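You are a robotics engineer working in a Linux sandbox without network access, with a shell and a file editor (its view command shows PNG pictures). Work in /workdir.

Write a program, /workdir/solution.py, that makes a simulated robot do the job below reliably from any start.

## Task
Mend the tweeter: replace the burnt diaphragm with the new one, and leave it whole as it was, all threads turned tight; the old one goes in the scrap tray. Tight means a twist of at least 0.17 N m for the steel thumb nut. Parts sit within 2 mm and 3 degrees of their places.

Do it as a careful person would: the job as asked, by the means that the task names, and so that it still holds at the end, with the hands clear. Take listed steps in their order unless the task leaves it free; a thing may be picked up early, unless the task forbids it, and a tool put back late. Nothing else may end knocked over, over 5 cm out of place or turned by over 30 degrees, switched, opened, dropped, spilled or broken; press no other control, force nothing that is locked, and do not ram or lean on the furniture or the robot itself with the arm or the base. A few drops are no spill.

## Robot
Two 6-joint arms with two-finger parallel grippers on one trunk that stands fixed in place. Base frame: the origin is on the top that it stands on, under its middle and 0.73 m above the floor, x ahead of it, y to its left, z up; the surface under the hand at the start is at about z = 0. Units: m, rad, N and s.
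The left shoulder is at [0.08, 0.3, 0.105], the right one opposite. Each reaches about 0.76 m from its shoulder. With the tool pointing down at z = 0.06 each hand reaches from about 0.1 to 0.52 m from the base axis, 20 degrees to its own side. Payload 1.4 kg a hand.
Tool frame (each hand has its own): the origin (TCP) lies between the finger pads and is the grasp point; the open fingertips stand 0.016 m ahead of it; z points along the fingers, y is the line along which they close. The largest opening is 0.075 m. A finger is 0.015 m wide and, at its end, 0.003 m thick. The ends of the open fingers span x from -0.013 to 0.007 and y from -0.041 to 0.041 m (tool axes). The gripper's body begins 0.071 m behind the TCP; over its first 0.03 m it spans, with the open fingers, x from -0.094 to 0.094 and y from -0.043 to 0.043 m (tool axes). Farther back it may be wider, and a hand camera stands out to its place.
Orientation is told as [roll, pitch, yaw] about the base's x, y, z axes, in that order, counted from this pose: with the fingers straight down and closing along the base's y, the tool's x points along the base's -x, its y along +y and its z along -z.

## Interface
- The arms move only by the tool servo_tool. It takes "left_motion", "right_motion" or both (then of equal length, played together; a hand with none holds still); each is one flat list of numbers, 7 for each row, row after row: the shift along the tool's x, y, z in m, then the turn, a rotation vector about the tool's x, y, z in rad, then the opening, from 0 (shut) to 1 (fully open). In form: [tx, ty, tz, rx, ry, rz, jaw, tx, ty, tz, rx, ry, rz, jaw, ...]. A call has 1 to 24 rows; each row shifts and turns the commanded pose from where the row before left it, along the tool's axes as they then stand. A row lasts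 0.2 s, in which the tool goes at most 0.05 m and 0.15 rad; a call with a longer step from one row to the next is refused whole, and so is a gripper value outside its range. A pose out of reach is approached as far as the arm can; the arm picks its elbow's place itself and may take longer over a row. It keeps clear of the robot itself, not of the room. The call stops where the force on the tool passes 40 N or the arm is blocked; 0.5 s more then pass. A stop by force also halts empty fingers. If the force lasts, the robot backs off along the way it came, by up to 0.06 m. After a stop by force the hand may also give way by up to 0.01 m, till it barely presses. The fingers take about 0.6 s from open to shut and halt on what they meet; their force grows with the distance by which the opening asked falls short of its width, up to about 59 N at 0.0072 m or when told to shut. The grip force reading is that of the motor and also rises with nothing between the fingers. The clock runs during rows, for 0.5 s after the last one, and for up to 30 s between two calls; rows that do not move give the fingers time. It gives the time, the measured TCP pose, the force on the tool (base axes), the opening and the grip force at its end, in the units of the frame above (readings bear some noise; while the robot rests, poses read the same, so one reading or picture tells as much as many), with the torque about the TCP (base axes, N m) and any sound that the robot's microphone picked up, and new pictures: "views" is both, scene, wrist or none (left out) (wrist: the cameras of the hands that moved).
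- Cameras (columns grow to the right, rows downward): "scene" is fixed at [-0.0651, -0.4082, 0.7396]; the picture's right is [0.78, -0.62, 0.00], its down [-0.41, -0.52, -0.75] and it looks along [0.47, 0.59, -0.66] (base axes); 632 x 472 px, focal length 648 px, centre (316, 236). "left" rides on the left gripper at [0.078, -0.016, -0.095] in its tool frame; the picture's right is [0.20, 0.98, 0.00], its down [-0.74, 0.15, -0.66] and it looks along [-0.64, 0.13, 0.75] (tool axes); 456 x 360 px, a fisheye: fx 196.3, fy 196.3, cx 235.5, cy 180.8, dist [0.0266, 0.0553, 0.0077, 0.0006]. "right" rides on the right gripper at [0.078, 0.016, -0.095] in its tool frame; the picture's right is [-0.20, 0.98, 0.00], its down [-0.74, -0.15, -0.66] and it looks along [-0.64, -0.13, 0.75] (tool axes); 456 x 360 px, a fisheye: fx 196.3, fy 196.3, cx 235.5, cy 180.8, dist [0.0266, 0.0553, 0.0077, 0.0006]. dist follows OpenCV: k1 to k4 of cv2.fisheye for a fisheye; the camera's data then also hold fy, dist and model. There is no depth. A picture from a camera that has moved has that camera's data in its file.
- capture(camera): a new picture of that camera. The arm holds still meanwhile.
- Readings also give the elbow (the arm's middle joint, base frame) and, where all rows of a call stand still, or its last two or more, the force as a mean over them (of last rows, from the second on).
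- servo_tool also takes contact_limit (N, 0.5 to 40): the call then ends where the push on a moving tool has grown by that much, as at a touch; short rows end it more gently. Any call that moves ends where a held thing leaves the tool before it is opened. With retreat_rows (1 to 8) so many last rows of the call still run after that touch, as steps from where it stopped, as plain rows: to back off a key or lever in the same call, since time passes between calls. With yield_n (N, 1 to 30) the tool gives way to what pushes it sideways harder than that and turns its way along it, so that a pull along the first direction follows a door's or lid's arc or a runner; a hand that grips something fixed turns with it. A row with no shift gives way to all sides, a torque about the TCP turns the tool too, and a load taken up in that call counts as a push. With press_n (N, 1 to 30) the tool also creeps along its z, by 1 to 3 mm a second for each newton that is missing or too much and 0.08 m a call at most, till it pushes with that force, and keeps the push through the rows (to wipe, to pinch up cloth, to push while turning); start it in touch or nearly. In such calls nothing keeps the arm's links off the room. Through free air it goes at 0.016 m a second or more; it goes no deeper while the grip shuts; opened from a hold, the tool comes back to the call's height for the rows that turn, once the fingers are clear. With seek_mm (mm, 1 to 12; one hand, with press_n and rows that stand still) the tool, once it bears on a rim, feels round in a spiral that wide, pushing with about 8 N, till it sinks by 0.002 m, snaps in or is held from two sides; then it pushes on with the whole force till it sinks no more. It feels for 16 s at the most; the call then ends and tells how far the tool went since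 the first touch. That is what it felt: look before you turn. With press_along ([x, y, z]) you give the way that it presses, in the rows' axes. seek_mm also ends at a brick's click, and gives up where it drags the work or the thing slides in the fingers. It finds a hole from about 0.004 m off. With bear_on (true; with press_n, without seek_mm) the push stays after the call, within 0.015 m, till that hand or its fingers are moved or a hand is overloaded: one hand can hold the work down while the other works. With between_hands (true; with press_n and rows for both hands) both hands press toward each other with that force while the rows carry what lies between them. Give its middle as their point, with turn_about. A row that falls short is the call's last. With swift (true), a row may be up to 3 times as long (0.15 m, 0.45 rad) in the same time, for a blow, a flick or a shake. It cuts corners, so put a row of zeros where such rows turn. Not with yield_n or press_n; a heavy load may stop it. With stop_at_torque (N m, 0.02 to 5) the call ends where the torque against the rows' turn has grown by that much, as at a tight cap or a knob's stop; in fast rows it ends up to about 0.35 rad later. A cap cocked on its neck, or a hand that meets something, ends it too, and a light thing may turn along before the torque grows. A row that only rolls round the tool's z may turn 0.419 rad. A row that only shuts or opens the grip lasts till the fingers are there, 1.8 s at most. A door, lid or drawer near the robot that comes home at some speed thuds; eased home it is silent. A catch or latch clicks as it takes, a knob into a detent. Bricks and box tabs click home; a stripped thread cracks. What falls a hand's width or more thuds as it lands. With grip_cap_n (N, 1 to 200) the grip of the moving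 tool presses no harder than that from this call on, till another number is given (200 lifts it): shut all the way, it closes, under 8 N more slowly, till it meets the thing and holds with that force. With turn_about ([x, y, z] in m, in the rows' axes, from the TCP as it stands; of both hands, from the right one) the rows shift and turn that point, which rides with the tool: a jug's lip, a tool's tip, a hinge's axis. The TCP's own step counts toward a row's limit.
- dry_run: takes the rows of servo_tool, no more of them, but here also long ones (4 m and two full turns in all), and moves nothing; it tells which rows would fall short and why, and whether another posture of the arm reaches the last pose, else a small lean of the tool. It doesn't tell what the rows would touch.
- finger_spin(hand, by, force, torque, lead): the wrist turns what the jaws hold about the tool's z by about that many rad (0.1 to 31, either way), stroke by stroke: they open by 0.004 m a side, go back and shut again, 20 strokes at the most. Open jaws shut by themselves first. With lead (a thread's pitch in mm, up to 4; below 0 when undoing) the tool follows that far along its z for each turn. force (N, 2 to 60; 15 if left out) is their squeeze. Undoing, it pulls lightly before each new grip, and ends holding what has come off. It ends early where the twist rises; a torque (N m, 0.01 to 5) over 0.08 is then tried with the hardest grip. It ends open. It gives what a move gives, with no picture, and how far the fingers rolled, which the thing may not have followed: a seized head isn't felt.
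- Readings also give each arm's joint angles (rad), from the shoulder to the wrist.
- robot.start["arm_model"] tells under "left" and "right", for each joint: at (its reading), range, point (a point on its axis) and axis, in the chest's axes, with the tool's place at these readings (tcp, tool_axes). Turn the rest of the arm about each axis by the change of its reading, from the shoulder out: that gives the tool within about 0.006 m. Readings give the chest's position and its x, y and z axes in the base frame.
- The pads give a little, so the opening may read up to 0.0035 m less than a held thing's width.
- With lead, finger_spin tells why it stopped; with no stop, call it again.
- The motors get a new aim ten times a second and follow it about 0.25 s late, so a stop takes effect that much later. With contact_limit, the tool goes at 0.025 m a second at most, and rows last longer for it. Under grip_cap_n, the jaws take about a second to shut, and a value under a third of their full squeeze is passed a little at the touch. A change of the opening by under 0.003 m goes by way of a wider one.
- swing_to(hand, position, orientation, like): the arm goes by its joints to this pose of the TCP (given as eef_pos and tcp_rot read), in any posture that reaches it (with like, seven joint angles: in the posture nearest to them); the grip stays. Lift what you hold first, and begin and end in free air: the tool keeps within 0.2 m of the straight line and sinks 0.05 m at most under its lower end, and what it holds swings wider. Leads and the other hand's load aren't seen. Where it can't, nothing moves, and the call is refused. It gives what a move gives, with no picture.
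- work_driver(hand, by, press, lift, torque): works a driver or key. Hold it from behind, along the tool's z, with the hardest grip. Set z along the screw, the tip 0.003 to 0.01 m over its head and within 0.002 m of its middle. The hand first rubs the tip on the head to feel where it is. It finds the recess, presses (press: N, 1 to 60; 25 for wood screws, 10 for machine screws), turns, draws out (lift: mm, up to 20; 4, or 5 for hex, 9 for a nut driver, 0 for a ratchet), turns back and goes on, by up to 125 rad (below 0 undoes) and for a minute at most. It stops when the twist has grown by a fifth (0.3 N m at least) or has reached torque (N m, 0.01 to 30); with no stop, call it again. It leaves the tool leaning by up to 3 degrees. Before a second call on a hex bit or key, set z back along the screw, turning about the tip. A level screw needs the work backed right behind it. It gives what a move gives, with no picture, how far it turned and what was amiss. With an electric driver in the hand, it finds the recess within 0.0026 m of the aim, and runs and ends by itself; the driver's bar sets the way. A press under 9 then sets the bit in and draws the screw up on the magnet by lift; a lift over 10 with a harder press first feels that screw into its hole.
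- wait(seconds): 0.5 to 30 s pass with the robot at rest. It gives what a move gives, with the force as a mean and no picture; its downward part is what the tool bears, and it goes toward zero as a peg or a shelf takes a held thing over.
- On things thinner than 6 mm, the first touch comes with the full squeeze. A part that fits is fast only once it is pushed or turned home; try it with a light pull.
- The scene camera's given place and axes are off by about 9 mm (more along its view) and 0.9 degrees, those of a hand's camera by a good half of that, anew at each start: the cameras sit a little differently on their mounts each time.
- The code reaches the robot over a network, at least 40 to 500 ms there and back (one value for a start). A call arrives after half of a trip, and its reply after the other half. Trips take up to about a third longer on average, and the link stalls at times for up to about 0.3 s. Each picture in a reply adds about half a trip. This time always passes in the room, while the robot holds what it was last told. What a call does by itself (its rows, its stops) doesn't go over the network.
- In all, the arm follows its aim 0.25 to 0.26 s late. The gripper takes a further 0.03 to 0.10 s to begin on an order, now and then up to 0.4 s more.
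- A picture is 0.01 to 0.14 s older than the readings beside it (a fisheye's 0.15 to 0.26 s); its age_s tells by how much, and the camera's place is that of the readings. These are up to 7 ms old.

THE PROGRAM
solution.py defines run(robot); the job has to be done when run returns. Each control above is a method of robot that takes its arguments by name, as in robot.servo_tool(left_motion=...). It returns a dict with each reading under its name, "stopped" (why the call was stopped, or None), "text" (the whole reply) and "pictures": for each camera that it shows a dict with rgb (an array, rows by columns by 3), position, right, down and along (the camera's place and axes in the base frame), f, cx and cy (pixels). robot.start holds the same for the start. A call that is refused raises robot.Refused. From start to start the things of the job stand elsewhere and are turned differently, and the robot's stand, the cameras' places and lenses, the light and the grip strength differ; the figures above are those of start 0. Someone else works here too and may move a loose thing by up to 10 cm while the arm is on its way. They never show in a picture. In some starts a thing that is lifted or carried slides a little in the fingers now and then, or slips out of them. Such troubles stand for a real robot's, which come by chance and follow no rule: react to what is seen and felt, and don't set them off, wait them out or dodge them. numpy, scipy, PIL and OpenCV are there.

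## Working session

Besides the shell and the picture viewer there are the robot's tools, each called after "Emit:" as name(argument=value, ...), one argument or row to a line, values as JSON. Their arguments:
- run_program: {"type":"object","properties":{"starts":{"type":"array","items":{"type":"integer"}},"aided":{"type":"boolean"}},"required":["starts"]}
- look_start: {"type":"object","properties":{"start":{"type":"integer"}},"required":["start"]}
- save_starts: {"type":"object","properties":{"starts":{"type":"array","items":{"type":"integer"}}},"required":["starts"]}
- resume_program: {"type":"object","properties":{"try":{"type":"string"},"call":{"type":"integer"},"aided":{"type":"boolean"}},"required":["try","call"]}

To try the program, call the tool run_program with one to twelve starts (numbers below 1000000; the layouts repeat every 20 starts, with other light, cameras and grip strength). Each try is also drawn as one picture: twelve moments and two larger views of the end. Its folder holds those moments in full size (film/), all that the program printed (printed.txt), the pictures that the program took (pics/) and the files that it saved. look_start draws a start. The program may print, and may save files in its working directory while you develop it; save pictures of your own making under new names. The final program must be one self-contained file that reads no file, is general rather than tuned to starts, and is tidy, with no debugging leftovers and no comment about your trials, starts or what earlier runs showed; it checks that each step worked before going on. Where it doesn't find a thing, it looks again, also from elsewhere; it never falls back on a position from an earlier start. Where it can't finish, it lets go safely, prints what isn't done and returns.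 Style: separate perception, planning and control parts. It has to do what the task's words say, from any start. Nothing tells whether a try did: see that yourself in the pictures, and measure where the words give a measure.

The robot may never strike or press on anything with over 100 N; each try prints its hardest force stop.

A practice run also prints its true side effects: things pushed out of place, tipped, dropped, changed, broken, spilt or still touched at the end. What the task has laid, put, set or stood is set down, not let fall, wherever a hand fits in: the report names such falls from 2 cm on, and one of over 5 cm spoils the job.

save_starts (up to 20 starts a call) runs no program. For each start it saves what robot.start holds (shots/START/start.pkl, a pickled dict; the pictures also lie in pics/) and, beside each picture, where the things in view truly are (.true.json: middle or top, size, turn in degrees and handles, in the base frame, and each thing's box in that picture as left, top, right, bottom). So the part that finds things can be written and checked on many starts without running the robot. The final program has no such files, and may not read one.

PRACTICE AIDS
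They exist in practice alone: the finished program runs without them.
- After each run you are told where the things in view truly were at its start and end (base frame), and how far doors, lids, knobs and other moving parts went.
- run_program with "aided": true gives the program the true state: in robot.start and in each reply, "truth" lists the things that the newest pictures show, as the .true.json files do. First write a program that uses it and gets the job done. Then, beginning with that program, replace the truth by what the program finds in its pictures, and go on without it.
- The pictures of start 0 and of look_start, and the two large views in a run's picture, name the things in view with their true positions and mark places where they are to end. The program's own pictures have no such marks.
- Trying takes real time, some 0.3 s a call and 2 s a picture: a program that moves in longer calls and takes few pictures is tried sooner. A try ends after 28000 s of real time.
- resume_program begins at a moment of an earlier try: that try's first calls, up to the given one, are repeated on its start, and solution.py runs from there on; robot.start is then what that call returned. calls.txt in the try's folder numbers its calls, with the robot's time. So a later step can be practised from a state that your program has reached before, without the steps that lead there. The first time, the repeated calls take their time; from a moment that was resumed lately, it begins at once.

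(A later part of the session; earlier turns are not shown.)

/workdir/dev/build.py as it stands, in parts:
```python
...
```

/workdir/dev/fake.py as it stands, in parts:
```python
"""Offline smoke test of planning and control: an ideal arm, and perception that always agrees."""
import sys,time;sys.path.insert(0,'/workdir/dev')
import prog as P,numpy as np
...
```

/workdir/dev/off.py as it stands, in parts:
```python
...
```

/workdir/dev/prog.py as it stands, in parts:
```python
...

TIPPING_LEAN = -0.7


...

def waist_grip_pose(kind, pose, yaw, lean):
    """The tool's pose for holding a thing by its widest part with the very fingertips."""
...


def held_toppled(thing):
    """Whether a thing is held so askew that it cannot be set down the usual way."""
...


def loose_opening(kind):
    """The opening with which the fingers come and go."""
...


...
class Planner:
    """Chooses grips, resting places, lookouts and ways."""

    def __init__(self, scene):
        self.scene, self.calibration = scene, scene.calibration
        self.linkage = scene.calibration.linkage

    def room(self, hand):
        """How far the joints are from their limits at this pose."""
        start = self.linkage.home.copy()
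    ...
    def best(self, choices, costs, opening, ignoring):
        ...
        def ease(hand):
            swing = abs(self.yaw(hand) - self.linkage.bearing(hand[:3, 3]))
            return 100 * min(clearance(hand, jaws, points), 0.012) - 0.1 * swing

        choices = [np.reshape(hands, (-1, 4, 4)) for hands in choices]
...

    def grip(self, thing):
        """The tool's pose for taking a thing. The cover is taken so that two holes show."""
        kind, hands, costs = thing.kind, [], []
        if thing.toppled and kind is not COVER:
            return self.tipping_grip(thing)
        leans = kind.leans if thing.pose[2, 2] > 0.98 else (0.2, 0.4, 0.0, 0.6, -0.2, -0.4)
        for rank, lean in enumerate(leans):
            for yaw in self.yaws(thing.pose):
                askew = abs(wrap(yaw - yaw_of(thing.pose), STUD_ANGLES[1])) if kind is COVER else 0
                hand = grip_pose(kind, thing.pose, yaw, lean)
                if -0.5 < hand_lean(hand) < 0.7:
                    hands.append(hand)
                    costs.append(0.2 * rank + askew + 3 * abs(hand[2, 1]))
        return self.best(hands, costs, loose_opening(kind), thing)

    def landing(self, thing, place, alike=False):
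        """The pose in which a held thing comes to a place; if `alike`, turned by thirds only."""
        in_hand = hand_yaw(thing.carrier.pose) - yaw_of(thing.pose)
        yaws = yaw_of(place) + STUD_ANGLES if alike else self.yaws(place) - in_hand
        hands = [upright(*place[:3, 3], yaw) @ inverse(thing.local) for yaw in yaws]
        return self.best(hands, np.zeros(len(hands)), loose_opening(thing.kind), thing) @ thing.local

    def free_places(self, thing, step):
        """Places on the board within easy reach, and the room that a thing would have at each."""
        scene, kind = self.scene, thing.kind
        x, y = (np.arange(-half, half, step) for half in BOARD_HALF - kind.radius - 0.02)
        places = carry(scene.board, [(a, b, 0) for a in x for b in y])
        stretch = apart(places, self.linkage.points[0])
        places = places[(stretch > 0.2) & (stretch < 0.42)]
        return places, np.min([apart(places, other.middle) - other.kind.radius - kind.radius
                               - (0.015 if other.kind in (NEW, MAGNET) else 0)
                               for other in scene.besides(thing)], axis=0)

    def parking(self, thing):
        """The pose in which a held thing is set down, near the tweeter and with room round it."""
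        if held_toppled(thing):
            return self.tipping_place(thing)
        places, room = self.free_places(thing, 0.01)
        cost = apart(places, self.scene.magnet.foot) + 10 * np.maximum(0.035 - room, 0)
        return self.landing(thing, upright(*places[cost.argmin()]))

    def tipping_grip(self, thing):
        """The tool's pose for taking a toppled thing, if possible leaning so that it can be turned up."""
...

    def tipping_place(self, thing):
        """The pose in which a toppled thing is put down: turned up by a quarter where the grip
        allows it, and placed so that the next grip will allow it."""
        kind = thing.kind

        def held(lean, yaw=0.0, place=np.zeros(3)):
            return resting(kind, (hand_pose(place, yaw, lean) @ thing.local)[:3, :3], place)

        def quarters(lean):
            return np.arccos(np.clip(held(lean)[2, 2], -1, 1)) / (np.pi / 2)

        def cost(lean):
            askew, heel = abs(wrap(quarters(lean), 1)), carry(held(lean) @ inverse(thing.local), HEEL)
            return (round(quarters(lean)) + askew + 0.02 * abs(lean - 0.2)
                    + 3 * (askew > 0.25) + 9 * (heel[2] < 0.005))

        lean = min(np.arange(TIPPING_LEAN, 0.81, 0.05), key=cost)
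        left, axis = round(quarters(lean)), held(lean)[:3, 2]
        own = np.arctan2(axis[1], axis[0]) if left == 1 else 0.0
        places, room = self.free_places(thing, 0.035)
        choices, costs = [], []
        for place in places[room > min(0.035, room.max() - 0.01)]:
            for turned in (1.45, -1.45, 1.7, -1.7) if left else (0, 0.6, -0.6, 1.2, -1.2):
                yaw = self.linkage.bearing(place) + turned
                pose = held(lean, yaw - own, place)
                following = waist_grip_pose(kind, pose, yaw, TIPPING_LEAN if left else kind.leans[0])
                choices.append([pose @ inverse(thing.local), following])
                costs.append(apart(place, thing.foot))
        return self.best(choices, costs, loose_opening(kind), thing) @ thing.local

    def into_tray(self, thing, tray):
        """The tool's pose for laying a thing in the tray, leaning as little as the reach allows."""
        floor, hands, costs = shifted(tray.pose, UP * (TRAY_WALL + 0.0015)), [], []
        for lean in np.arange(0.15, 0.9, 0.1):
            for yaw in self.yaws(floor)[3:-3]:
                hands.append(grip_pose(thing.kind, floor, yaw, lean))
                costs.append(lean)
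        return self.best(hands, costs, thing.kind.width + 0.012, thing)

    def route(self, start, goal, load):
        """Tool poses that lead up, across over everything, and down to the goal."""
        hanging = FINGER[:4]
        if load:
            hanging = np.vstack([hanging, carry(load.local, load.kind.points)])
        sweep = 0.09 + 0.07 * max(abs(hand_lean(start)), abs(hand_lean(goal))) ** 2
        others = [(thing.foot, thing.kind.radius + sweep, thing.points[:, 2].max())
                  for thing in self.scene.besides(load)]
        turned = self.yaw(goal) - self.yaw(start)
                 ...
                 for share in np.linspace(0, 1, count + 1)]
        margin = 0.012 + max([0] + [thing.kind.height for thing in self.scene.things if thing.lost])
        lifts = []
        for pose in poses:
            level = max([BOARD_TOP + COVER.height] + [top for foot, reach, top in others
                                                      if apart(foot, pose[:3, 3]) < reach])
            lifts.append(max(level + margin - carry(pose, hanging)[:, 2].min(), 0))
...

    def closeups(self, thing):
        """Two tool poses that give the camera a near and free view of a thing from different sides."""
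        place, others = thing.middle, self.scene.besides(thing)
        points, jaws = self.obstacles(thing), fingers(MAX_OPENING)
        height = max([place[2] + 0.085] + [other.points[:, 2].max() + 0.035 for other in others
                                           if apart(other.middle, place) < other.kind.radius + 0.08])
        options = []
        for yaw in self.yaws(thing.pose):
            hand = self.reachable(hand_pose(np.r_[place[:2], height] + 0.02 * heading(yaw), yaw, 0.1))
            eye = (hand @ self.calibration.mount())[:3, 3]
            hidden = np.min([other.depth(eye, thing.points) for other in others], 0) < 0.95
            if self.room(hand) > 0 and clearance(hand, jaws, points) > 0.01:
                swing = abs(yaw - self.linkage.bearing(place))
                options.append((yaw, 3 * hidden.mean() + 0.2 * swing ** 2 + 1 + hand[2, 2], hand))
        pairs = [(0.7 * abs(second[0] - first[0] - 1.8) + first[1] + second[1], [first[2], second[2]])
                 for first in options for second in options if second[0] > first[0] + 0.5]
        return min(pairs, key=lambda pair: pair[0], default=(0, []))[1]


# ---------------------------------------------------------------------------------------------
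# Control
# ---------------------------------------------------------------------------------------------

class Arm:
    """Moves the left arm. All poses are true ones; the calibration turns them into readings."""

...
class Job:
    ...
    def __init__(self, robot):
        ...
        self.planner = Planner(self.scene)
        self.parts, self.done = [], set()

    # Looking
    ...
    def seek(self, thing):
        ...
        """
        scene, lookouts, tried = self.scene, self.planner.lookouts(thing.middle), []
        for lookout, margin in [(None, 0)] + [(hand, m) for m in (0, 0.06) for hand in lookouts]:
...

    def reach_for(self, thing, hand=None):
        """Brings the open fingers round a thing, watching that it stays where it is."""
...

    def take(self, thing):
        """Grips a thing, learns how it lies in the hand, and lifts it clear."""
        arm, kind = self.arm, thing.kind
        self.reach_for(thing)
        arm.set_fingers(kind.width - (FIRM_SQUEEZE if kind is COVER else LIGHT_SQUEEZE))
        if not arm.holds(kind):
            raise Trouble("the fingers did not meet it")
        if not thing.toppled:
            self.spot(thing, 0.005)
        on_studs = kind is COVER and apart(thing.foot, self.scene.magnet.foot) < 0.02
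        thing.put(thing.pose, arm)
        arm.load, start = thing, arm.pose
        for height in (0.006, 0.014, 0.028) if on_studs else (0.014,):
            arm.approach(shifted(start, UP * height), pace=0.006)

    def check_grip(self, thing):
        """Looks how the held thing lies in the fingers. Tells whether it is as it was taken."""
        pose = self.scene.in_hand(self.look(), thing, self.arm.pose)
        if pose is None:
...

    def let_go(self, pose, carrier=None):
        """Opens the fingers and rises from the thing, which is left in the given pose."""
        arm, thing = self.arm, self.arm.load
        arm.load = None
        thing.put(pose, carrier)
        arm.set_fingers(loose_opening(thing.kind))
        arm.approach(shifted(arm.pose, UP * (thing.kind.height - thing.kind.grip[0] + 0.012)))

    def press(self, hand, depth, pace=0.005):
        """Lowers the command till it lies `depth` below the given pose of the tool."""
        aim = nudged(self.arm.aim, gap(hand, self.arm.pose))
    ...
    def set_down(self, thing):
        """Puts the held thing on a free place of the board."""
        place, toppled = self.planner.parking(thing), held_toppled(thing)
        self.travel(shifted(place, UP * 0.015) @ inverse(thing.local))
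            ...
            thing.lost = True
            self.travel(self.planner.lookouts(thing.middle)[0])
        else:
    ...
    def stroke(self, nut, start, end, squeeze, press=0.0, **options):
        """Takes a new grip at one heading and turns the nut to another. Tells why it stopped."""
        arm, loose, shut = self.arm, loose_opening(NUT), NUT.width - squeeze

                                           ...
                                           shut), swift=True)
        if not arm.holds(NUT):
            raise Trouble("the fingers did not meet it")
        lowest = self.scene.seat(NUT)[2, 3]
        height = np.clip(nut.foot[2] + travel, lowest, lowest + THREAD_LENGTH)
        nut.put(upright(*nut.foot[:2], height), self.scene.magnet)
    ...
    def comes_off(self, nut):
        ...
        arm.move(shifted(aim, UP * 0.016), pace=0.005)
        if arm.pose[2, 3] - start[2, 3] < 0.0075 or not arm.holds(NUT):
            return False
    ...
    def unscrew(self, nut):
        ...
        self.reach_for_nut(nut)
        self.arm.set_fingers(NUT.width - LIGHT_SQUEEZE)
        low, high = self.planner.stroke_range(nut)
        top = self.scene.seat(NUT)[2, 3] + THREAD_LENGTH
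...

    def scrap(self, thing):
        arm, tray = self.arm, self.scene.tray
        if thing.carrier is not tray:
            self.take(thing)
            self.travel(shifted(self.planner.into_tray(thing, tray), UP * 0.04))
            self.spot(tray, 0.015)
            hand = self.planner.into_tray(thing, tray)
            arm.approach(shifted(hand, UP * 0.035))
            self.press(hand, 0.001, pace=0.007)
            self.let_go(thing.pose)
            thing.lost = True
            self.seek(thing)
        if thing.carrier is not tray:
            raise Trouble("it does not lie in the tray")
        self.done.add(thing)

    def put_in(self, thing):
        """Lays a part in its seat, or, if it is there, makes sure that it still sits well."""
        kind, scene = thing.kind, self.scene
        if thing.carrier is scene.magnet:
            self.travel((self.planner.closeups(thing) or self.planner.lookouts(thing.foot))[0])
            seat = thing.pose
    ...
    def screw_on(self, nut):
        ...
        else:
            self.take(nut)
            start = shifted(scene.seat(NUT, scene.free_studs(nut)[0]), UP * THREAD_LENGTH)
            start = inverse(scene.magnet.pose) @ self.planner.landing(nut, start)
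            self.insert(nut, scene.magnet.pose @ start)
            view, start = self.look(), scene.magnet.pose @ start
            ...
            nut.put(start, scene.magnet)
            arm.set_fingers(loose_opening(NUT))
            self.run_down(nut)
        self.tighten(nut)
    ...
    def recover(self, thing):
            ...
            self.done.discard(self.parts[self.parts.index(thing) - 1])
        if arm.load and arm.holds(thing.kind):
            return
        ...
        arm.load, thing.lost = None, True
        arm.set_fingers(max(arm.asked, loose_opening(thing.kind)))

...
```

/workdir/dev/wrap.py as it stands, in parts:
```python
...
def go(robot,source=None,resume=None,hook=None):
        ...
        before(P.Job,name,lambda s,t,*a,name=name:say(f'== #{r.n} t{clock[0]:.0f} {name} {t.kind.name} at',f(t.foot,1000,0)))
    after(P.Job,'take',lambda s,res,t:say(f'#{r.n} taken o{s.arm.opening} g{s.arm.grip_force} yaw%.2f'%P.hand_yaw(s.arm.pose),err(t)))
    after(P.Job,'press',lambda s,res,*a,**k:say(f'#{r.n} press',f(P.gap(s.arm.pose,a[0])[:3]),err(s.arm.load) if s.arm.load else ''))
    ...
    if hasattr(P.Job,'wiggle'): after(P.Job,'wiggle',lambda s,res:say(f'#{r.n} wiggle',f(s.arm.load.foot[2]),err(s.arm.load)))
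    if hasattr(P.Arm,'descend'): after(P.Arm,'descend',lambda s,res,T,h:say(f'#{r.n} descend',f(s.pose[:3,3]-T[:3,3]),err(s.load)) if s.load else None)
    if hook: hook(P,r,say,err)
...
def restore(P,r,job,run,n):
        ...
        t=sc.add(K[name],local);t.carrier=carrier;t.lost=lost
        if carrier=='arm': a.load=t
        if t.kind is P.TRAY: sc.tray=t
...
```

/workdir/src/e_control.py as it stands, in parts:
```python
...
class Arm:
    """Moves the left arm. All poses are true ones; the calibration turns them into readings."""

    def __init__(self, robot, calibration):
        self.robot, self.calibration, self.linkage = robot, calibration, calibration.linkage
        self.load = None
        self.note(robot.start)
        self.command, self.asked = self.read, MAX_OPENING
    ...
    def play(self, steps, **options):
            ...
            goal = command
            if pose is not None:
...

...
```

View /workdir/v/m.png

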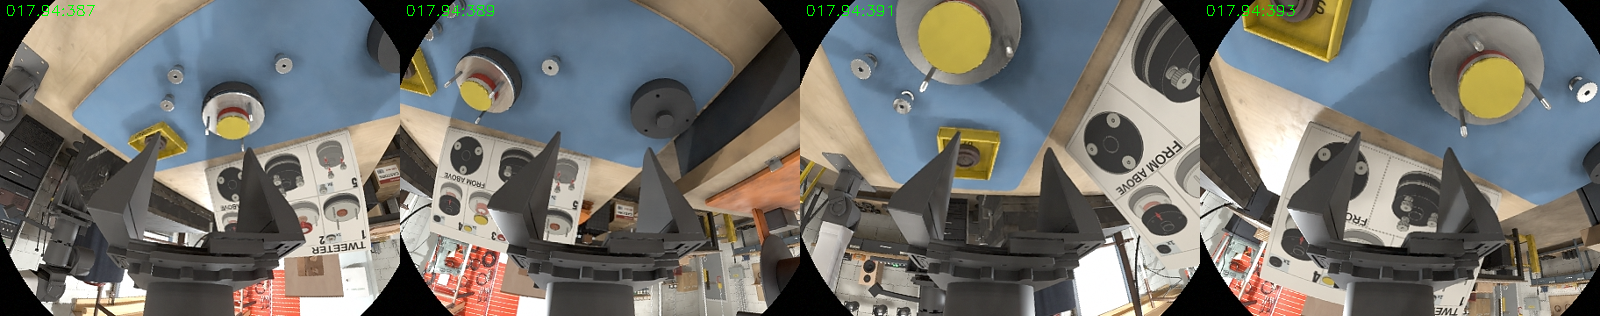

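```bash
cd /workdir && python3 - <<'E'
import sys;sys.path.insert(0,'/workdir/dev')
from ed import *
# ---- planning
sub(D,"TIPPING_LEAN = -0.7\n","""# The leans from which a toppled thing is turned up: most things, the cover by its wall and knob.
TIPPING_LEAN, WALL_LEAN, KNOB_LEAN = -0.7, -0.45, -0.97
""")
func(D,'waist_grip_pose','''
def lowest(hand):
    return carry(hand, HAND_CORNERS)[:, 2].min()


def tip_grip_pose(thing, yaw, lean, side=1):
    """The tool's pose for holding a thing with the very fingertips, however it rests.

    It is held by its widest part; the cover by its knob, or by its wall at one `side`.
    """
    if thing.kind is COVER and thing.upturned:
        rim = thing.pose @ frame(axes=UPSIDE_DOWN)
        yaw -= yaw_of(rim)
        wall = side * (COVER.radius - COVER_WALL / 2) * heading(yaw + np.pi / 2)
        hand = rim @ hand_pose(wall - 0.004 * heading(yaw), yaw, lean)
    else:
        height = COVER.height - 0.002 if thing.kind is COVER else thing.kind.waist
        hand = hand_pose(carry(thing.pose, UP * height), yaw, lean)
    hand = hand @ frame((0.001, 0, -0.009))
    return shifted(hand, UP * max(thing.bottom - lowest(hand), 0))


def tipping_lean(thing):
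    if thing.kind is COVER:
        return WALL_LEAN if thing.upturned else KNOB_LEAN
    return TIPPING_LEAN


def grip_width(thing):
    return COVER_WALL if thing.kind is COVER and thing.upturned else thing.kind.width


def way_out(thing, hand):
    """The direction in which the fingers leave a thing, and how far they go to be clear of it."""
    if thing.kind is COVER and thing.toppled:
        return -hand[:3, 2], 0.025
    return UP, thing.top - carry(hand, FINGERTIP * (1, 0, 1))[2] + 0.005
''')
func(D,'held_toppled','''
def held_askew(thing):
    """Whether a thing is held at such a slant that it cannot be set down the usual way."""
    return thing.local[2, 2] > -np.cos(0.65)
''')
func(D,'loose_opening','''
def loose_opening(width):
    """The opening with which the fingers come to a thing of this width, and leave it."""
    return min(width + 0.012, MAX_OPENING)
''')
sub(D,"""        self.linkage = scene.calibration.linkage

""","""        self.linkage = scene.calibration.linkage
        self.failed_grips = []

""")
sub(D,"""            return 100 * min(clearance(hand, jaws, points), 0.012) - 0.1 * swing
""","""            free = clearance(hand, jaws, points)
            return 100 * min(free, 0.012) + 400 * min(free, 0) - 0.1 * swing
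""")
meth(D,'grip','''
    def grip(self, thing):
        """The tool's pose for taking a thing; if possible not one that has just failed."""
        hands, costs = zip(*(self.tipping_grips(thing) if thing.toppled else self.usual_grips(thing)))
        costs = [cost + sum(norm(gap(hand, failed) * np.repeat((20, 1), 3)) < 0.3
                            for failed in self.failed_grips) for hand, cost in zip(hands, costs)]
        return self.best(hands, costs, loose_opening(grip_width(thing)), thing)

    def usual_grips(self, thing):
        """Tool poses for taking a thing that is the right way up, each with its cost.

        The cover is best taken so that two holes show. A nut that is hemmed in is taken from the side.
        """
        kind = thing.kind
        leans = kind.leans if thing.axis[2] > 0.98 else (0.2, 0.4, 0.0, 0.6, -0.2, -0.4)
        for yaw in self.yaws(thing.pose):
            turned = abs(wrap(yaw - yaw_of(thing.pose), STUD_ANGLES[1])) if kind is COVER else 0
            for rank, lean in enumerate(leans):
                hand = grip_pose(kind, thing.pose, yaw, lean)
                if -0.5 < hand_lean(hand) < 0.7:
                    yield hand, 0.2 * rank + turned + 3 * abs(hand[2, 1])
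            if kind is NUT:
                yield tip_grip_pose(thing, yaw, 0.8), 1.5

    def tipping_grips(self, thing):
        """Tool poses for taking a toppled thing; those cost least from which it can be turned up."""
        kind, first = thing.kind, tipping_lean(thing)
        ways = np.arange(4) * np.pi / 2 if kind is NUT else (0,) if kind is COVER else (0, np.pi)
        square = np.arctan2(thing.axis[1], thing.axis[0]) + np.array(ways)
        yaws = [(yaw, 0) for yaw in (self.yaws(thing.pose) if thing.upturned else square)]
        yaws += [(yaw, 1) for yaw in self.yaws(thing.pose) if kind is NUT and not thing.upturned]
        for yaw, extra in yaws:
            for lean in np.arange(first, first + 0.2 if kind is COVER else 0.81, 0.15):
                useful = lean < first + 0.2 and (thing.upturned or heading(yaw) @ thing.axis > 0.5)
                for side in (1, -1) if kind is COVER else (1,):
                    hand = tip_grip_pose(thing, yaw, lean, side)
                    cost = lean - first if useful else 0.6 + 0.5 * abs(lean - 0.2)
                    yield hand, cost + extra + 3 * abs(hand[2, 1])
''')
sub(D,"        return self.best(hands, np.zeros(len(hands)), loose_opening(thing.kind), thing) @ thing.local","""        opening = loose_opening(thing.kind.width)
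        return self.best(hands, np.zeros(len(hands)), opening, thing) @ thing.local""")
sub(D,"        if held_toppled(thing):","        if held_askew(thing):")
s=open(D).read();i=s.index("    def tipping_grip(self");j=s.index("    def tipping_place(self");open(D,'w').write(s[:i]+s[j:])
meth(D,'tipping_place','''
    def tipping_place(self, thing):
        """The pose in which a thing that is held askew is put down.

        It is turned up by a quarter if the grip allows that, and so placed that the next grip will.
        """
        kind, to_hand = thing.kind, inverse(thing.local)

        def held(lean, yaw=0.0, place=np.zeros(3)):
            """The thing on a place, or as near over it as the hand allows."""
            pose = resting(kind, (hand_pose(place, yaw, lean) @ thing.local)[:3, :3], place)
            return Thing(kind, shifted(pose, UP * max(place[2] + 0.001 - lowest(pose @ to_hand), 0)))

        def quarters(lean):
            return np.arccos(np.clip(held(lean).axis[2], -1, 1)) / (np.pi / 2)

        def cost(lean):
            askew, fall = abs(wrap(quarters(lean), 1)), held(lean).bottom
            return (round(quarters(lean)) + askew + 0.02 * abs(lean - 0.2) + 10 * fall
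                    + 3 * (askew > 0.25) + 9 * (fall > 0.012))

        lean = min(np.arange(TIPPING_LEAN, 1.21 if kind is COVER else 0.91, 0.05), key=cost)
        left, axis = round(quarters(lean)), held(lean).axis
        own = np.arctan2(axis[1], axis[0]) if left == 1 else 0.0
        places, room = self.free_places(thing, 0.035)
        choices, costs = [], []
        for place in places[room > min(0.035, room.max() - 0.01)]:
            for turned in (1.45, -1.45, 1.7, -1.7) if left else (0, 0.6, -0.6, 1.2, -1.2):
                yaw = self.linkage.bearing(place) + turned
                put = held(lean, yaw - own, place)
                following = tip_grip_pose(put, yaw, tipping_lean(put) if left else kind.leans[0])
                choices.append([put.pose @ to_hand, following])
                costs.append(apart(place, thing.foot))
        return self.best(choices, costs, loose_opening(kind.width), thing) @ thing.local
''')
sub(D,"return self.best(hands, costs, thing.kind.width + 0.012, thing)","return self.best(hands, costs, loose_opening(thing.kind.width), thing)")
sub(D,"        hanging = FINGER[:4]\n","        hanging = HAND_CORNERS\n")
sub(D,"""        others = [(thing.foot, thing.kind.radius + sweep, thing.points[:, 2].max())
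                  for thing in self.scene.besides(load)]""","""        others = [(thing.middle, thing.kind.radius + sweep, thing.top)
                  for thing in self.scene.besides(load)]""")
sub(D,"        margin = 0.012 + max([0] + [thing.kind.height for thing in self.scene.things if thing.lost])","        margin = 0.012 + max([0] + [thing.top - thing.bottom for thing in self.scene.things if thing.lost])")
sub(D,"""            level = max([BOARD_TOP + COVER.height] + [top for foot, reach, top in others
                                                      if apart(foot, pose[:3, 3]) < reach])""","""            level = max([BOARD_TOP + COVER.height] + [top for middle, reach, top in others
                                                      if apart(middle, pose[:3, 3]) < reach])""")
meth(D,'lookouts','''
    def lookouts(self, thing):
        """Tool poses for seeking a thing: first round the place where it was, then farther off."""
        place, bearing = thing.middle, self.linkage.bearing(thing.middle)
        height = 0.16 if apart(place, self.scene.magnet.foot) < 0.12 or thing.top > 0.1 else 0.14
        near = [hand_pose(np.r_[place[:2], height] - 0.02 * heading(bearing + turned),
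                          bearing + turned, 0.25) for turned in (0, 1.3, -1.3)]
        points, jaws = self.obstacles(thing), fingers(MAX_OPENING)
        return [hand for hand in near
                if self.room(hand) > 0 and clearance(hand, jaws, points) > 0] + self.overviews()
''')
meth(D,'closeups','''
    def closeups(self, thing):
        """Two tool poses that give the camera a near and free view of a thing from different sides.

        Where there is no room right over the thing, they lie nearer to the tweeter.
        """
        place, others = thing.middle, self.scene.besides(thing)
        points, jaws = self.obstacles(thing), fingers(MAX_OPENING)
        height = max([place[2] + 0.085] + [other.top + 0.035 for other in others + [thing]
                                           if apart(other.middle, place) < other.kind.radius + 0.08])
        for share in (0, 0.12, 0.25):
            over, options = np.r_[(place + share * (self.scene.magnet.foot - place))[:2], height], []
            for yaw in self.yaws(thing.pose):
                hand = self.reachable(hand_pose(over + 0.02 * heading(yaw), yaw, 0.1))
                eye = (hand @ self.calibration.mount())[:3, 3]
                hidden = np.min([other.depth(eye, thing.points) for other in others], 0) < 0.95
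                if self.room(hand) > 0 and clearance(hand, jaws, points) > 0.01:
                    swing = abs(yaw - self.linkage.bearing(place))
                    options.append((yaw, 3 * hidden.mean() + 0.2 * swing ** 2 + hand[2, 2], hand))
            pairs = [(0.7 * abs(second[0] - first[0] - 1.8) + first[1] + second[1], first[2], second[2])
                     for first in options for second in options if second[0] > first[0] + 1]
            if pairs:
                return min(pairs, key=lambda pair: pair[0])[1:]
        return ()
''')
# ---- control
sub(E,"        self.load = None\n        self.note","        self.load, self.width = None, 0.0\n        self.note")
meth(E,'holds','''
    def holds(self):
        """Whether the fingers are shut on something as wide as what they were to take."""
        return self.grip_force > 5 and abs(self.opening - self.width) < min(0.005, 0.8 * self.width)
''')
sub(E,"if self.load and not self.holds(self.load.kind):","if self.load and not self.holds():")
meth(E,'descend','''
    def descend(self, target, heights, way=UP):
        """Brings the tool to a pose in steps from one side, always making up for most of what it is off.

        It never turns back on the way, so the joints' friction keeps its sense.
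        """
        above = gap(self.pose, target)[:3] @ way
        for height in heights:
            off = 0.7 * gap(shifted(target, way * above), self.pose)
            back = max(off[:3] @ way - (above - height) / 2, 0)
            self.move(shifted(nudged(self.aim, off), way * (height - above - back)), pace=0.006)
            above = height
''')
sub(E,'''    def lower(self):''','''    def squeeze(self, width, by):
        self.width = width
        self.set_fingers(max(width - by, 0))

    def lower(self):''')
# ---- job
sub(F,"scene, lookouts, tried = self.scene, self.planner.lookouts(thing.middle), []","scene, lookouts, tried = self.scene, self.planner.lookouts(thing), []")
sub(F,"""        if pose is not None:
            thing.put(pose)
        elif not""","""        if pose is not None:
            thing.put(pose, thing.carrier)
        elif not""")
meth(F,'reach_for','''
    def reach_for(self, thing, hand):
        """Brings the open fingers round a thing, watching that it stays where it is."""
        arm, grip = self.arm, inverse(thing.pose) @ hand
        way, clear = way_out(thing, hand)
        self.travel(shifted(hand, way * (clear + 0.015)), loose_opening(grip_width(thing)))
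        self.spot(thing, 0.015)
        arm.approach(shifted(thing.pose @ grip, way * (clear + 0.005)))
        self.spot(thing)
        arm.descend(thing.pose @ grip, (clear, 0.005, 0.0), way)
        if thing.kind is not NUT or not thing.toppled:
            self.spot(thing)
        arm.settle(thing.pose @ grip, 0.0012)
''')
meth(F,'take','''
    def take(self, thing):
        """Grips a thing, learns how it lies in the hand, and lifts it clear."""
        arm, kind, hand = self.arm, thing.kind, self.planner.grip(thing)
        self.planner.failed_grips.append(hand)
        self.reach_for(thing, hand)
        arm.squeeze(grip_width(thing), FIRM_SQUEEZE if kind is COVER else LIGHT_SQUEEZE)
        if not arm.holds():
            raise Trouble("the fingers did not meet it")
        if kind is not NUT or not thing.toppled:
            self.spot(thing, 0.005)
        on_studs = kind is COVER and apart(thing.foot, self.scene.magnet.foot) < 0.02
        thing.put(thing.pose, arm)
        arm.load, start = thing, arm.pose
        for height in (0.006, 0.014, 0.028) if on_studs else (0.014,):
            arm.approach(shifted(start, UP * height), pace=0.006)
        self.planner.failed_grips.clear()
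''')
meth(F,'let_go','''
    def let_go(self, pose, carrier=None):
        """Opens the fingers and draws them back from the thing, which is left in the given pose."""
        arm, thing = self.arm, self.arm.load
        arm.load = None
        thing.put(pose, carrier)
        arm.set_fingers(loose_opening(arm.width))
        way, clear = way_out(thing, arm.pose)
        arm.approach(shifted(arm.pose, way * (clear + 0.007)))
''')
sub(F,"place, toppled = self.planner.parking(thing), held_toppled(thing)","place, toppled = self.planner.parking(thing), thing.toppled or held_askew(thing)")
sub(F,"self.travel(self.planner.lookouts(thing.middle)[0])","self.travel(self.planner.lookouts(thing)[0])")
sub(F,"arm, loose, shut = self.arm, loose_opening(NUT), NUT.width - squeeze","arm, loose, shut = self.arm, loose_opening(NUT.width), NUT.width - squeeze\n        arm.width = NUT.width")
sub(F,"""        if not arm.holds(NUT):
            raise Trouble("the fingers did not meet it")
        lowest = self.scene.seat(NUT)[2, 3]
        height = np.clip(nut.foot[2] + travel, lowest, lowest + THREAD_LENGTH)""","""        if not arm.holds():
            raise Trouble("the fingers did not meet it")
        down = self.scene.seat(NUT)[2, 3]
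        height = np.clip(nut.foot[2] + travel, down, down + THREAD_LENGTH)""")
sub(F,"< 0.0075 or not arm.holds(NUT):","< 0.0075 or not arm.holds():")
sub(F,"        self.arm.set_fingers(NUT.width - LIGHT_SQUEEZE)\n","        self.arm.squeeze(NUT.width, LIGHT_SQUEEZE)\n")
meth(F,'scrap','''
    def scrap(self, thing):
        """Lays a thing in the tray. If it has fallen in, one try is made to lay it down anew."""
        arm, tray = self.arm, self.scene.tray
        if thing.carrier is not tray or not self.tried_in_tray:
            self.tried_in_tray = thing.carrier is tray
            self.take(thing)
            self.travel(shifted(self.planner.into_tray(thing, tray), UP * 0.04))
            self.spot(tray, 0.015)
            hand = self.planner.into_tray(thing, tray)
            arm.approach(shifted(hand, UP * 0.035))
            self.press(hand, 0.001, pace=0.007)
            self.let_go(thing.pose)
            thing.lost = True
            self.seek(thing)
        if thing.carrier is not tray:
            raise Trouble("it does not lie in the tray")
        self.done.add(thing)
''')
sub(F,"        self.parts, self.done = [], set()\n","        self.parts, self.done, self.tried_in_tray = [], set(), False\n")
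sub(F,"self.planner.lookouts(thing.foot))[0])","self.planner.lookouts(thing))[0])")
sub(F,"""            self.take(nut)
            start =""","""            self.take(nut)
            if held_askew(nut):
                raise Trouble("it could only be taken from the side")
            start =""")
sub(F,"            arm.set_fingers(loose_opening(NUT))\n","            arm.set_fingers(loose_opening(NUT.width))\n")
sub(F,"        if arm.load and arm.holds(thing.kind):","        if arm.load and arm.holds():")
sub(F,"        arm.set_fingers(max(arm.asked, loose_opening(thing.kind)))","        arm.set_fingers(max(arm.asked, loose_opening(arm.width)))")
E
grep -n "held_toppled\|waist_grip\|HEEL\|loose_opening(kind)\|loose_opening(thing.kind)\|loose_opening(NUT)" src/*.py; python3 dev/build.py; cd /tmp && python3 /workdir/dev/fake.py | tail -2
```

```text
Traceback (most recent call last):
  File "/workdir/dev/fake.py", line 21, in <module>
    r=R();D=[float(x) for x in sys.argv[1:]] or [0.337,0.199,0.387,-0.145,1.57]
  File "/workdir/dev/fake.py", line 10, in __init__
    s.T=P.frame(S['left_eef_pos'],Rotation.from_euler('xyz',S['left_tcp_rot']).as_matrix()@P.TOOL_DOWN);s.L=P.Linkage(S,'left');s.q=s.L.home
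                                                                                           ^^^^^^^^^^^
AttributeError: module 'prog' has no attribute 'TOOL_DOWN'
```

```bash
cd /workdir && sed -i 's/TOOL_DOWN/UPSIDE_DOWN/' dev/fake.py && python3 - <<'E'
import sys;sys.path.insert(0,'/workdir/dev')
from ed import *
meth(E,'squeeze','''
    def squeeze(self, by):
        self.set_fingers(max(self.width - by, 0))

    def release(self):
        self.set_fingers(max(self.asked, loose_opening(self.width)))
''')
sub(E,'''"""Moves the left arm. All poses are true ones; the calibration turns them into readings."""''','''"""Moves the left arm. All poses are true ones; the calibration turns them into readings.

    `load` is the thing that it carries, `width` that of what the fingers hold or are about to.
    """''')
sub(F,"""        way, clear = way_out(thing, hand)
        self.travel(shifted(hand, way * (clear + 0.015)), loose_opening(grip_width(thing)))""","""        arm.width, (way, clear) = grip_width(thing), way_out(thing, hand)
        self.travel(shifted(hand, way * (clear + 0.015)), loose_opening(arm.width))""")
sub(F,"arm.squeeze(grip_width(thing), FIRM","arm.squeeze(FIRM")
sub(F,"self.arm.squeeze(NUT.width, LIGHT_SQUEEZE)","self.arm.squeeze(LIGHT_SQUEEZE)")
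sub(F,"\n        arm.width = NUT.width","")
sub(F,"        arm.set_fingers(loose_opening(arm.width))\n","        arm.release()\n")
sub(F,"            arm.set_fingers(loose_opening(NUT.width))\n","            arm.release()\n")
sub(F,"        arm.set_fingers(max(arm.asked, loose_opening(arm.width)))","        arm.release()")
sub('/workdir/dev/wrap.py',"if carrier=='arm': a.load=t","if carrier=='arm': a.load=t;a.width=t.kind.width")
sub('/workdir/dev/wrap.py',"lambda s,res,T,h:say","lambda s,res,T,h,*a:say")
sub('/workdir/dev/wrap.py',"f'#{r.n} taken o{s.arm.opening} g{s.arm.grip_force} yaw%.2f'%P.hand_yaw(s.arm.pose)","f'#{r.n} taken o{s.arm.opening} g{s.arm.grip_force} yaw%.2f lean%.2f'%(P.hand_yaw(s.arm.pose),P.hand_lean(s.arm.pose))")
E
python3 dev/build.py; (cd /tmp && python3 /workdir/dev/fake.py | tail -2)
cat > /tmp/a.py <<'E'
import sys,time;sys.path.insert(0,'/workdir/dev')
from off import *
def show(tag,pl,h,t,op):
    print('  ',tag,'at',(h[:3,3]*1000).round(),'yaw %.2f lean %.2f clear %.1f room %.2f low %.1f'%(P.hand_yaw(h),P.hand_lean(h),1000*P.clearance(h,P.fingers(op),pl.obstacles(t)),pl.room(h),1000*(P.lowest(h)-0.011)))
def chain(job,t):
    pl=job.planner;a=job.arm
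    for i in range(4):
        t0=time.time();h=pl.grip(t);show('grip',pl,h,t,P.loose_opening(P.grip_width(t)));a.pose=h;t.put(t.pose,a)
        p=pl.parking(t);h2=p@P.inverse(t.local);R=pl.route(h,P.shifted(h2,P.UP*0.015),t);t.put(p);show('put ',pl,h2,t,P.loose_opening(t.kind.width))
        print('      axis',t.axis,'bottom %.1f'%(1000*t.bottom-11),'route room %.2f'%min(pl.room(x) for x in R),len(R),'%.1fs'%(time.time()-t0))
        if t.axis[2]>0.95: break
        ax=t.axis.copy();ax[2]=0;t.put(P.resting(t.kind,P.turn(P.UP*np.arctan2(ax[1],ax[0]))@P.turn((0,np.pi/2,0)),np.r_[t.middle[:2],0.011]))
job,L=state('017_start93',458);sc=job.scene
nut=[t for t in sc.things if t.kind is P.NUT and t.carrier is None and P.apart(t.foot,(0.313,0.039))<0.01][0]
print('nut');chain(job,nut)
for k,i,tilt in ((P.COVER,0,0),(P.COVER,0,0.3),(P.CAP,1,0),(P.NEW,6,0)):
  for place in ((0.3,0.2),(0.28,-0.05),(0.45,0.25)):
    job,L=state('017_start93',166);t=job.scene.things[i];assert t.kind is k
    for o in job.scene.things:
        if o is not t and o.carrier is None and P.apart(o.foot,place)<0.1: o.lost=True
    t.put(P.resting(k,P.turn((tilt,0,0))@P.UPSIDE_DOWN,np.r_[place,0.011]));t.lost=False;print(k.name,tilt,place);
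    try: chain(job,t)
    except P.Trouble as e: print('   TROUBLE',e)
E
python3 /tmp/a.py
```

```text
The tweeter is mended.
356 679.1000000000166 36.311603307724
nut
   grip at [306.  39.  35.] yaw 0.01 lean 0.80 clear 2.2 room 0.75 low 7.6
   put  at [273.  -3.  35.] yaw -0.96 lean 0.80 clear 19.0 room 0.54 low 7.6
      axis [-0.  0.  1.] bottom -0.0 route room 0.58 9 1.5s
rear cover 0 (0.3, 0.2)
   grip at [249. 214.  64.] yaw -1.82 lean -0.45 clear 67.1 room 0.28 low 32.9
   TROUBLE its place is out of reach
rear cover 0 (0.28, -0.05)
   grip at [240. -15.  64.] yaw 0.80 lean -0.30 clear 10.6 room 0.40 low 33.3
   TROUBLE its place is out of reach
rear cover 0 (0.45, 0.25)
   grip at [397. 250.  64.] yaw -1.56 lean -0.45 clear 35.3 room 0.28 low 32.9
   TROUBLE its place is out of reach
rear cover 0.3 (0.3, 0.2)
   grip at [351. 178.  61.] yaw 1.33 lean -0.16 clear 58.3 room 0.35 low 31.4
   TROUBLE its place is out of reach
rear cover 0.3 (0.28, -0.05)
   grip at [241. -24.  76.] yaw 0.82 lean -0.24 clear 15.4 room 0.17 low 46.4
   TROUBLE its place is out of reach
rear cover 0.3 (0.45, 0.25)
   grip at [397. 239.  65.] yaw 1.58 lean -0.15 clear 45.9 room 0.41 low 35.1
   TROUBLE its place is out of reach
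damper cap 0 (0.3, 0.2)
   grip at [298. 196.  30.] yaw -2.08 lean -0.70 clear 23.5 room 0.49 low 0.0
   put  at [264. 121.  44.] yaw -2.22 lean 0.85 clear 29.5 room 0.01 low 12.0
      axis [-0.602 -0.799 -0.021] bottom -0.0 route room -0.14 15 2.2s
   grip at [254. 108.  47.] yaw -2.22 lean -0.55 clear 13.3 room 0.32 low 16.2
   put  at [255. 118.  29.] yaw -1.37 lean 0.80 clear 20.1 room 0.34 low 1.0
      axis [ 0.044 -0.214  0.976] bottom 0.7 route room 0.01 18 1.3s
damper cap 0 (0.28, -0.05)
   grip at [279. -48.  30.] yaw -1.04 lean 0.20 clear 32.0 room 0.63 low 0.0
   put  at [358. 354.  31.] yaw 1.64 lean 0.20 clear -21.1 room 0.56 low 1.0
      axis [-0.  0. -1.] bottom 1.0 route room 0.18 22 1.6s
   grip at [359. 351.  45.] yaw 1.70 lean 0.65 clear 17.0 room 0.31 low 16.1
   put  at [393. 351.  45.] yaw 1.62 lean 0.65 clear 19.5 room 0.40 low 16.1
      axis [-0.051  0.999  0.   ] bottom 0.0 route room 0.09 4 0.8s
   grip at [393. 351.  45.] yaw 1.62 lean 0.65 clear 19.5 room 0.40 low 16.1
   put  at [428. 352.  45.] yaw 1.61 lean 0.65 clear 20.4 room 0.42 low 16.1
      axis [-0.036  0.999  0.   ] bottom 0.0 route room 0.10 4 0.8s
   grip at [428. 352.  45.] yaw 1.61 lean 0.65 clear 20.4 room 0.42 low 16.1
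   put  at [428. 352.  45.] yaw 1.61 lean 0.65 clear 20.4 room 0.42 low 16.1
      axis [-0.036  0.999  0.   ] bottom -0.0 route room 0.07 3 0.8s
damper cap 0 (0.45, 0.25)
   grip at [450. 246.  31.] yaw -1.56 lean -0.55 clear 14.0 room 0.28 low 0.0
   put  at [394. 344.  44.] yaw 1.62 lean 0.90 clear 26.7 room 0.17 low 6.4
      axis [-0.051  0.991 -0.121] bottom 0.0 route room 0.01 36 1.3s
   grip at [393. 351.  45.] yaw 1.62 lean 0.65 clear 19.5 room 0.40 low 16.1
   put  at [465. 225.  45.] yaw -1.65 lean 0.65 clear -1.1 room 0.32 low 16.1
      axis [-0.077 -0.997  0.   ] bottom 0.0 route room 0.03 26 0.6s
   grip at [465. 221.  47.] yaw -1.65 lean 0.20 clear 52.6 room 0.37 low 17.3
   put  at [465. 256.  47.] yaw -1.81 lean 0.20 clear 32.0 room 0.31 low 17.3
      axis [-0.241 -0.971  0.   ] bottom -0.0 route room 0.03 4 0.4s
   grip at [463. 249.  46.] yaw -1.81 lean -0.70 clear 11.6 room 0.41 low 16.1
   put  at [461. 282.  29.] yaw 1.17 lean 0.80 clear 26.1 room 0.68 low 1.0
      axis [0.027 0.065 0.997] bottom 4.6 route room 0.02 35 1.1s
new diaphragm 0 (0.3, 0.2)
   grip at [298. 196.  30.] yaw -2.08 lean -0.70 clear 23.5 room 0.48 low 0.5
   put  at [263. 120.  44.] yaw -2.21 lean 0.85 clear 29.5 room 0.03 low 12.5
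      axis [-0.599 -0.8   -0.021] bottom -0.0 route room -0.13 15 2.3s
   grip at [256. 111.  47.] yaw -2.21 lean -0.55 clear 12.1 room 0.33 low 16.7
   put  at [249. 113.  29.] yaw -0.16 lean 0.80 clear 19.9 room 0.36 low 1.0
      axis [ 0.216 -0.036  0.976] bottom 0.5 route room 0.02 27 1.9s
new diaphragm 0 (0.28, -0.05)
   grip at [279. -48.  31.] yaw -1.04 lean 0.20 clear 32.0 room 0.62 low 1.6
   put  at [465. 257.  31.] yaw -1.56 lean 0.20 clear 28.5 room 0.43 low 1.6
      axis [-0. -0. -1.] bottom 0.0 route room 0.07 14 1.6s
   grip at [464. 252.  47.] yaw -1.96 lean -0.70 clear 11.1 room 0.55 low 16.6
   put  at [462. 282.  29.] yaw 1.17 lean 0.80 clear 26.4 room 0.68 low 1.0
      axis [0.027 0.065 0.997] bottom 4.5 route room 0.01 36 1.1s
new diaphragm 0 (0.45, 0.25)
   grip at [450. 246.  31.] yaw -1.56 lean -0.55 clear 14.2 room 0.28 low 0.5
   put  at [426. 174.  44.] yaw 1.15 lean 0.90 clear -10.8 room 0.18 low 6.2
      axis [ 0.409  0.905 -0.121] bottom 0.0 route room 0.01 32 1.2s
   grip at [428. 179.  48.] yaw 1.15 lean 0.20 clear 16.9 room 0.42 low 17.8
   put  at [466. 260.  48.] yaw -1.81 lean 0.20 clear 29.1 room 0.30 low 17.8
      axis [-0.239 -0.971  0.   ] bottom -0.0 route room 0.07 24 0.6s
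   grip at [464. 252.  47.] yaw -1.81 lean -0.70 clear 14.5 room 0.42 low 16.6
   put  at [462. 282.  29.] yaw 1.17 lean 0.80 clear 26.4 room 0.68 low 1.0
      axis [0.027 0.065 0.997] bottom 4.5 route room 0.01 35 1.0s
```

```bash
cd /workdir && cat > /tmp/a.py <<'E'
import sys,time;sys.path.insert(0,'/workdir/dev')
from off import *
job,L=state('017_start93',166);pl=job.planner
T=np.arange(-2.4,2.41,0.2)
print('            ',' '.join('%4.1f'%t for t in T))
for st in (0.2,0.26,0.32,0.38,0.44):
    p=pl.linkage.points[0]+st*P.heading(-0.3)
    for lean,z in ((-0.97,0.075),(-0.7,0.045),(0.87,0.045),(1.12,0.07)):
        print('%.2f %5.2f  '%(st,lean),' '.join(('%4.0f'%(100*r) if r>0 else '   .') for r in [pl.room(P.hand_pose((p[0],p[1],z),-0.3+t,lean)) for t in T]))
E
python3 /tmp/a.py
```

```text
             -2.4 -2.2 -2.0 -1.8 -1.6 -1.4 -1.2 -1.0 -0.8 -0.6 -0.4 -0.2  0.0  0.2  0.4  0.6  0.8  1.0  1.2  1.4  1.6  1.8  2.0  2.2  2.4
0.20 -0.97     26   35   29   21   14    6    .    .    .    .    .    .    .    .    .    .    .    .    .    2    9   17   25   32   32
0.20 -0.70     24   33   44   41   35   29   23   17   12    8    5    3    3    3    4    7   10   14   19   25   31   38   44   39   29
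0.20  0.87      .    .    .    .    .    .    4   29   39   31   24   19   18   18   21   27   34   43   17    .    .    .    .    .    .
0.20  1.12      .    .    .    .    .    .    .    .   12   34   23   11    .    .   19   28   32    .    .    .    .    .    .    .    .
0.26 -0.97     27   45   48   31   16    4    .    .    .    .    .    .    .    .    .    .    .    .    .    .   11   24   40   51   34
0.26 -0.70     18   43   56   51   39   29   19   11    4    .    .    .    .    .    .    .    1    8   15   24   35   46   58   48   28
0.26  0.87      .    .    .    .    .    2   28   58   46   36   28   23   21   22   26   32   42   53   39   11    .    .    .    .    .
0.26  1.12      .    .    .    .    .    .    .   29   41   29   18   12   10   11   15   24   39   38    5    .    .    .    .    .    .
0.32 -0.97      .   35   55   37   16    .    .    .    .    .    .    .    .    .    .    .    .    .    .    .   10   30   54   45    8
0.32 -0.70      .   26   52   55   39   24   12    0    .    .    .    .    .    .    .    .    .    .    7   20   34   50   59   33    5
0.32  0.87      .    .    .    .    .   15   44   66   60   49   41   36   34   35   39   46   56   67   53   23    .    .    .    .    .
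0.32  1.12      .    .    .    .    .    .   17   39   47   36   26   20   17   19   24   33   47   40   30    .    .    .    .    .    .
0.38 -0.97      .   16   51   40   12    .    .    .    .    .    .    .    .    .    .    .    .    .    .    .    5   31   54   23    .
0.38 -0.70      .   14   41   55   34   16    .    .    .    .    .    .    .    .    .    .    .    .    .   11   29   49   47   20    .
0.38  0.87      .    .    .    .    .   24   55   67   76   67   59   54   52   53   57   64   75   69   62   31    4    .    .    .    .
0.38  1.12      .    .    .    .    .    .   37   41   52   52   41   35   33   34   40   49   55   43   38    6    .    .    .    .    .
0.44 -0.97      .    3   38   37    2    .    .    .    .    .    .    .    .    .    .    .    .    .    .    .    .   28   45    9    .
0.44 -0.70      .    6   33   49   25    1    .    .    .    .    .    .    .    .    .    .    .    .    .    .   19   43   38   10    .
0.44  0.87      .    .    .    .    .   29   60   69   79   89   80   75   73   75   79   87   81   70   64   36    7    .    .    .    .
0.44  1.12      .    .    .    .    .    4   39   44   56   72   62   56   53   55   60   69   59   45   38   15    .    .    .    .    .
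```

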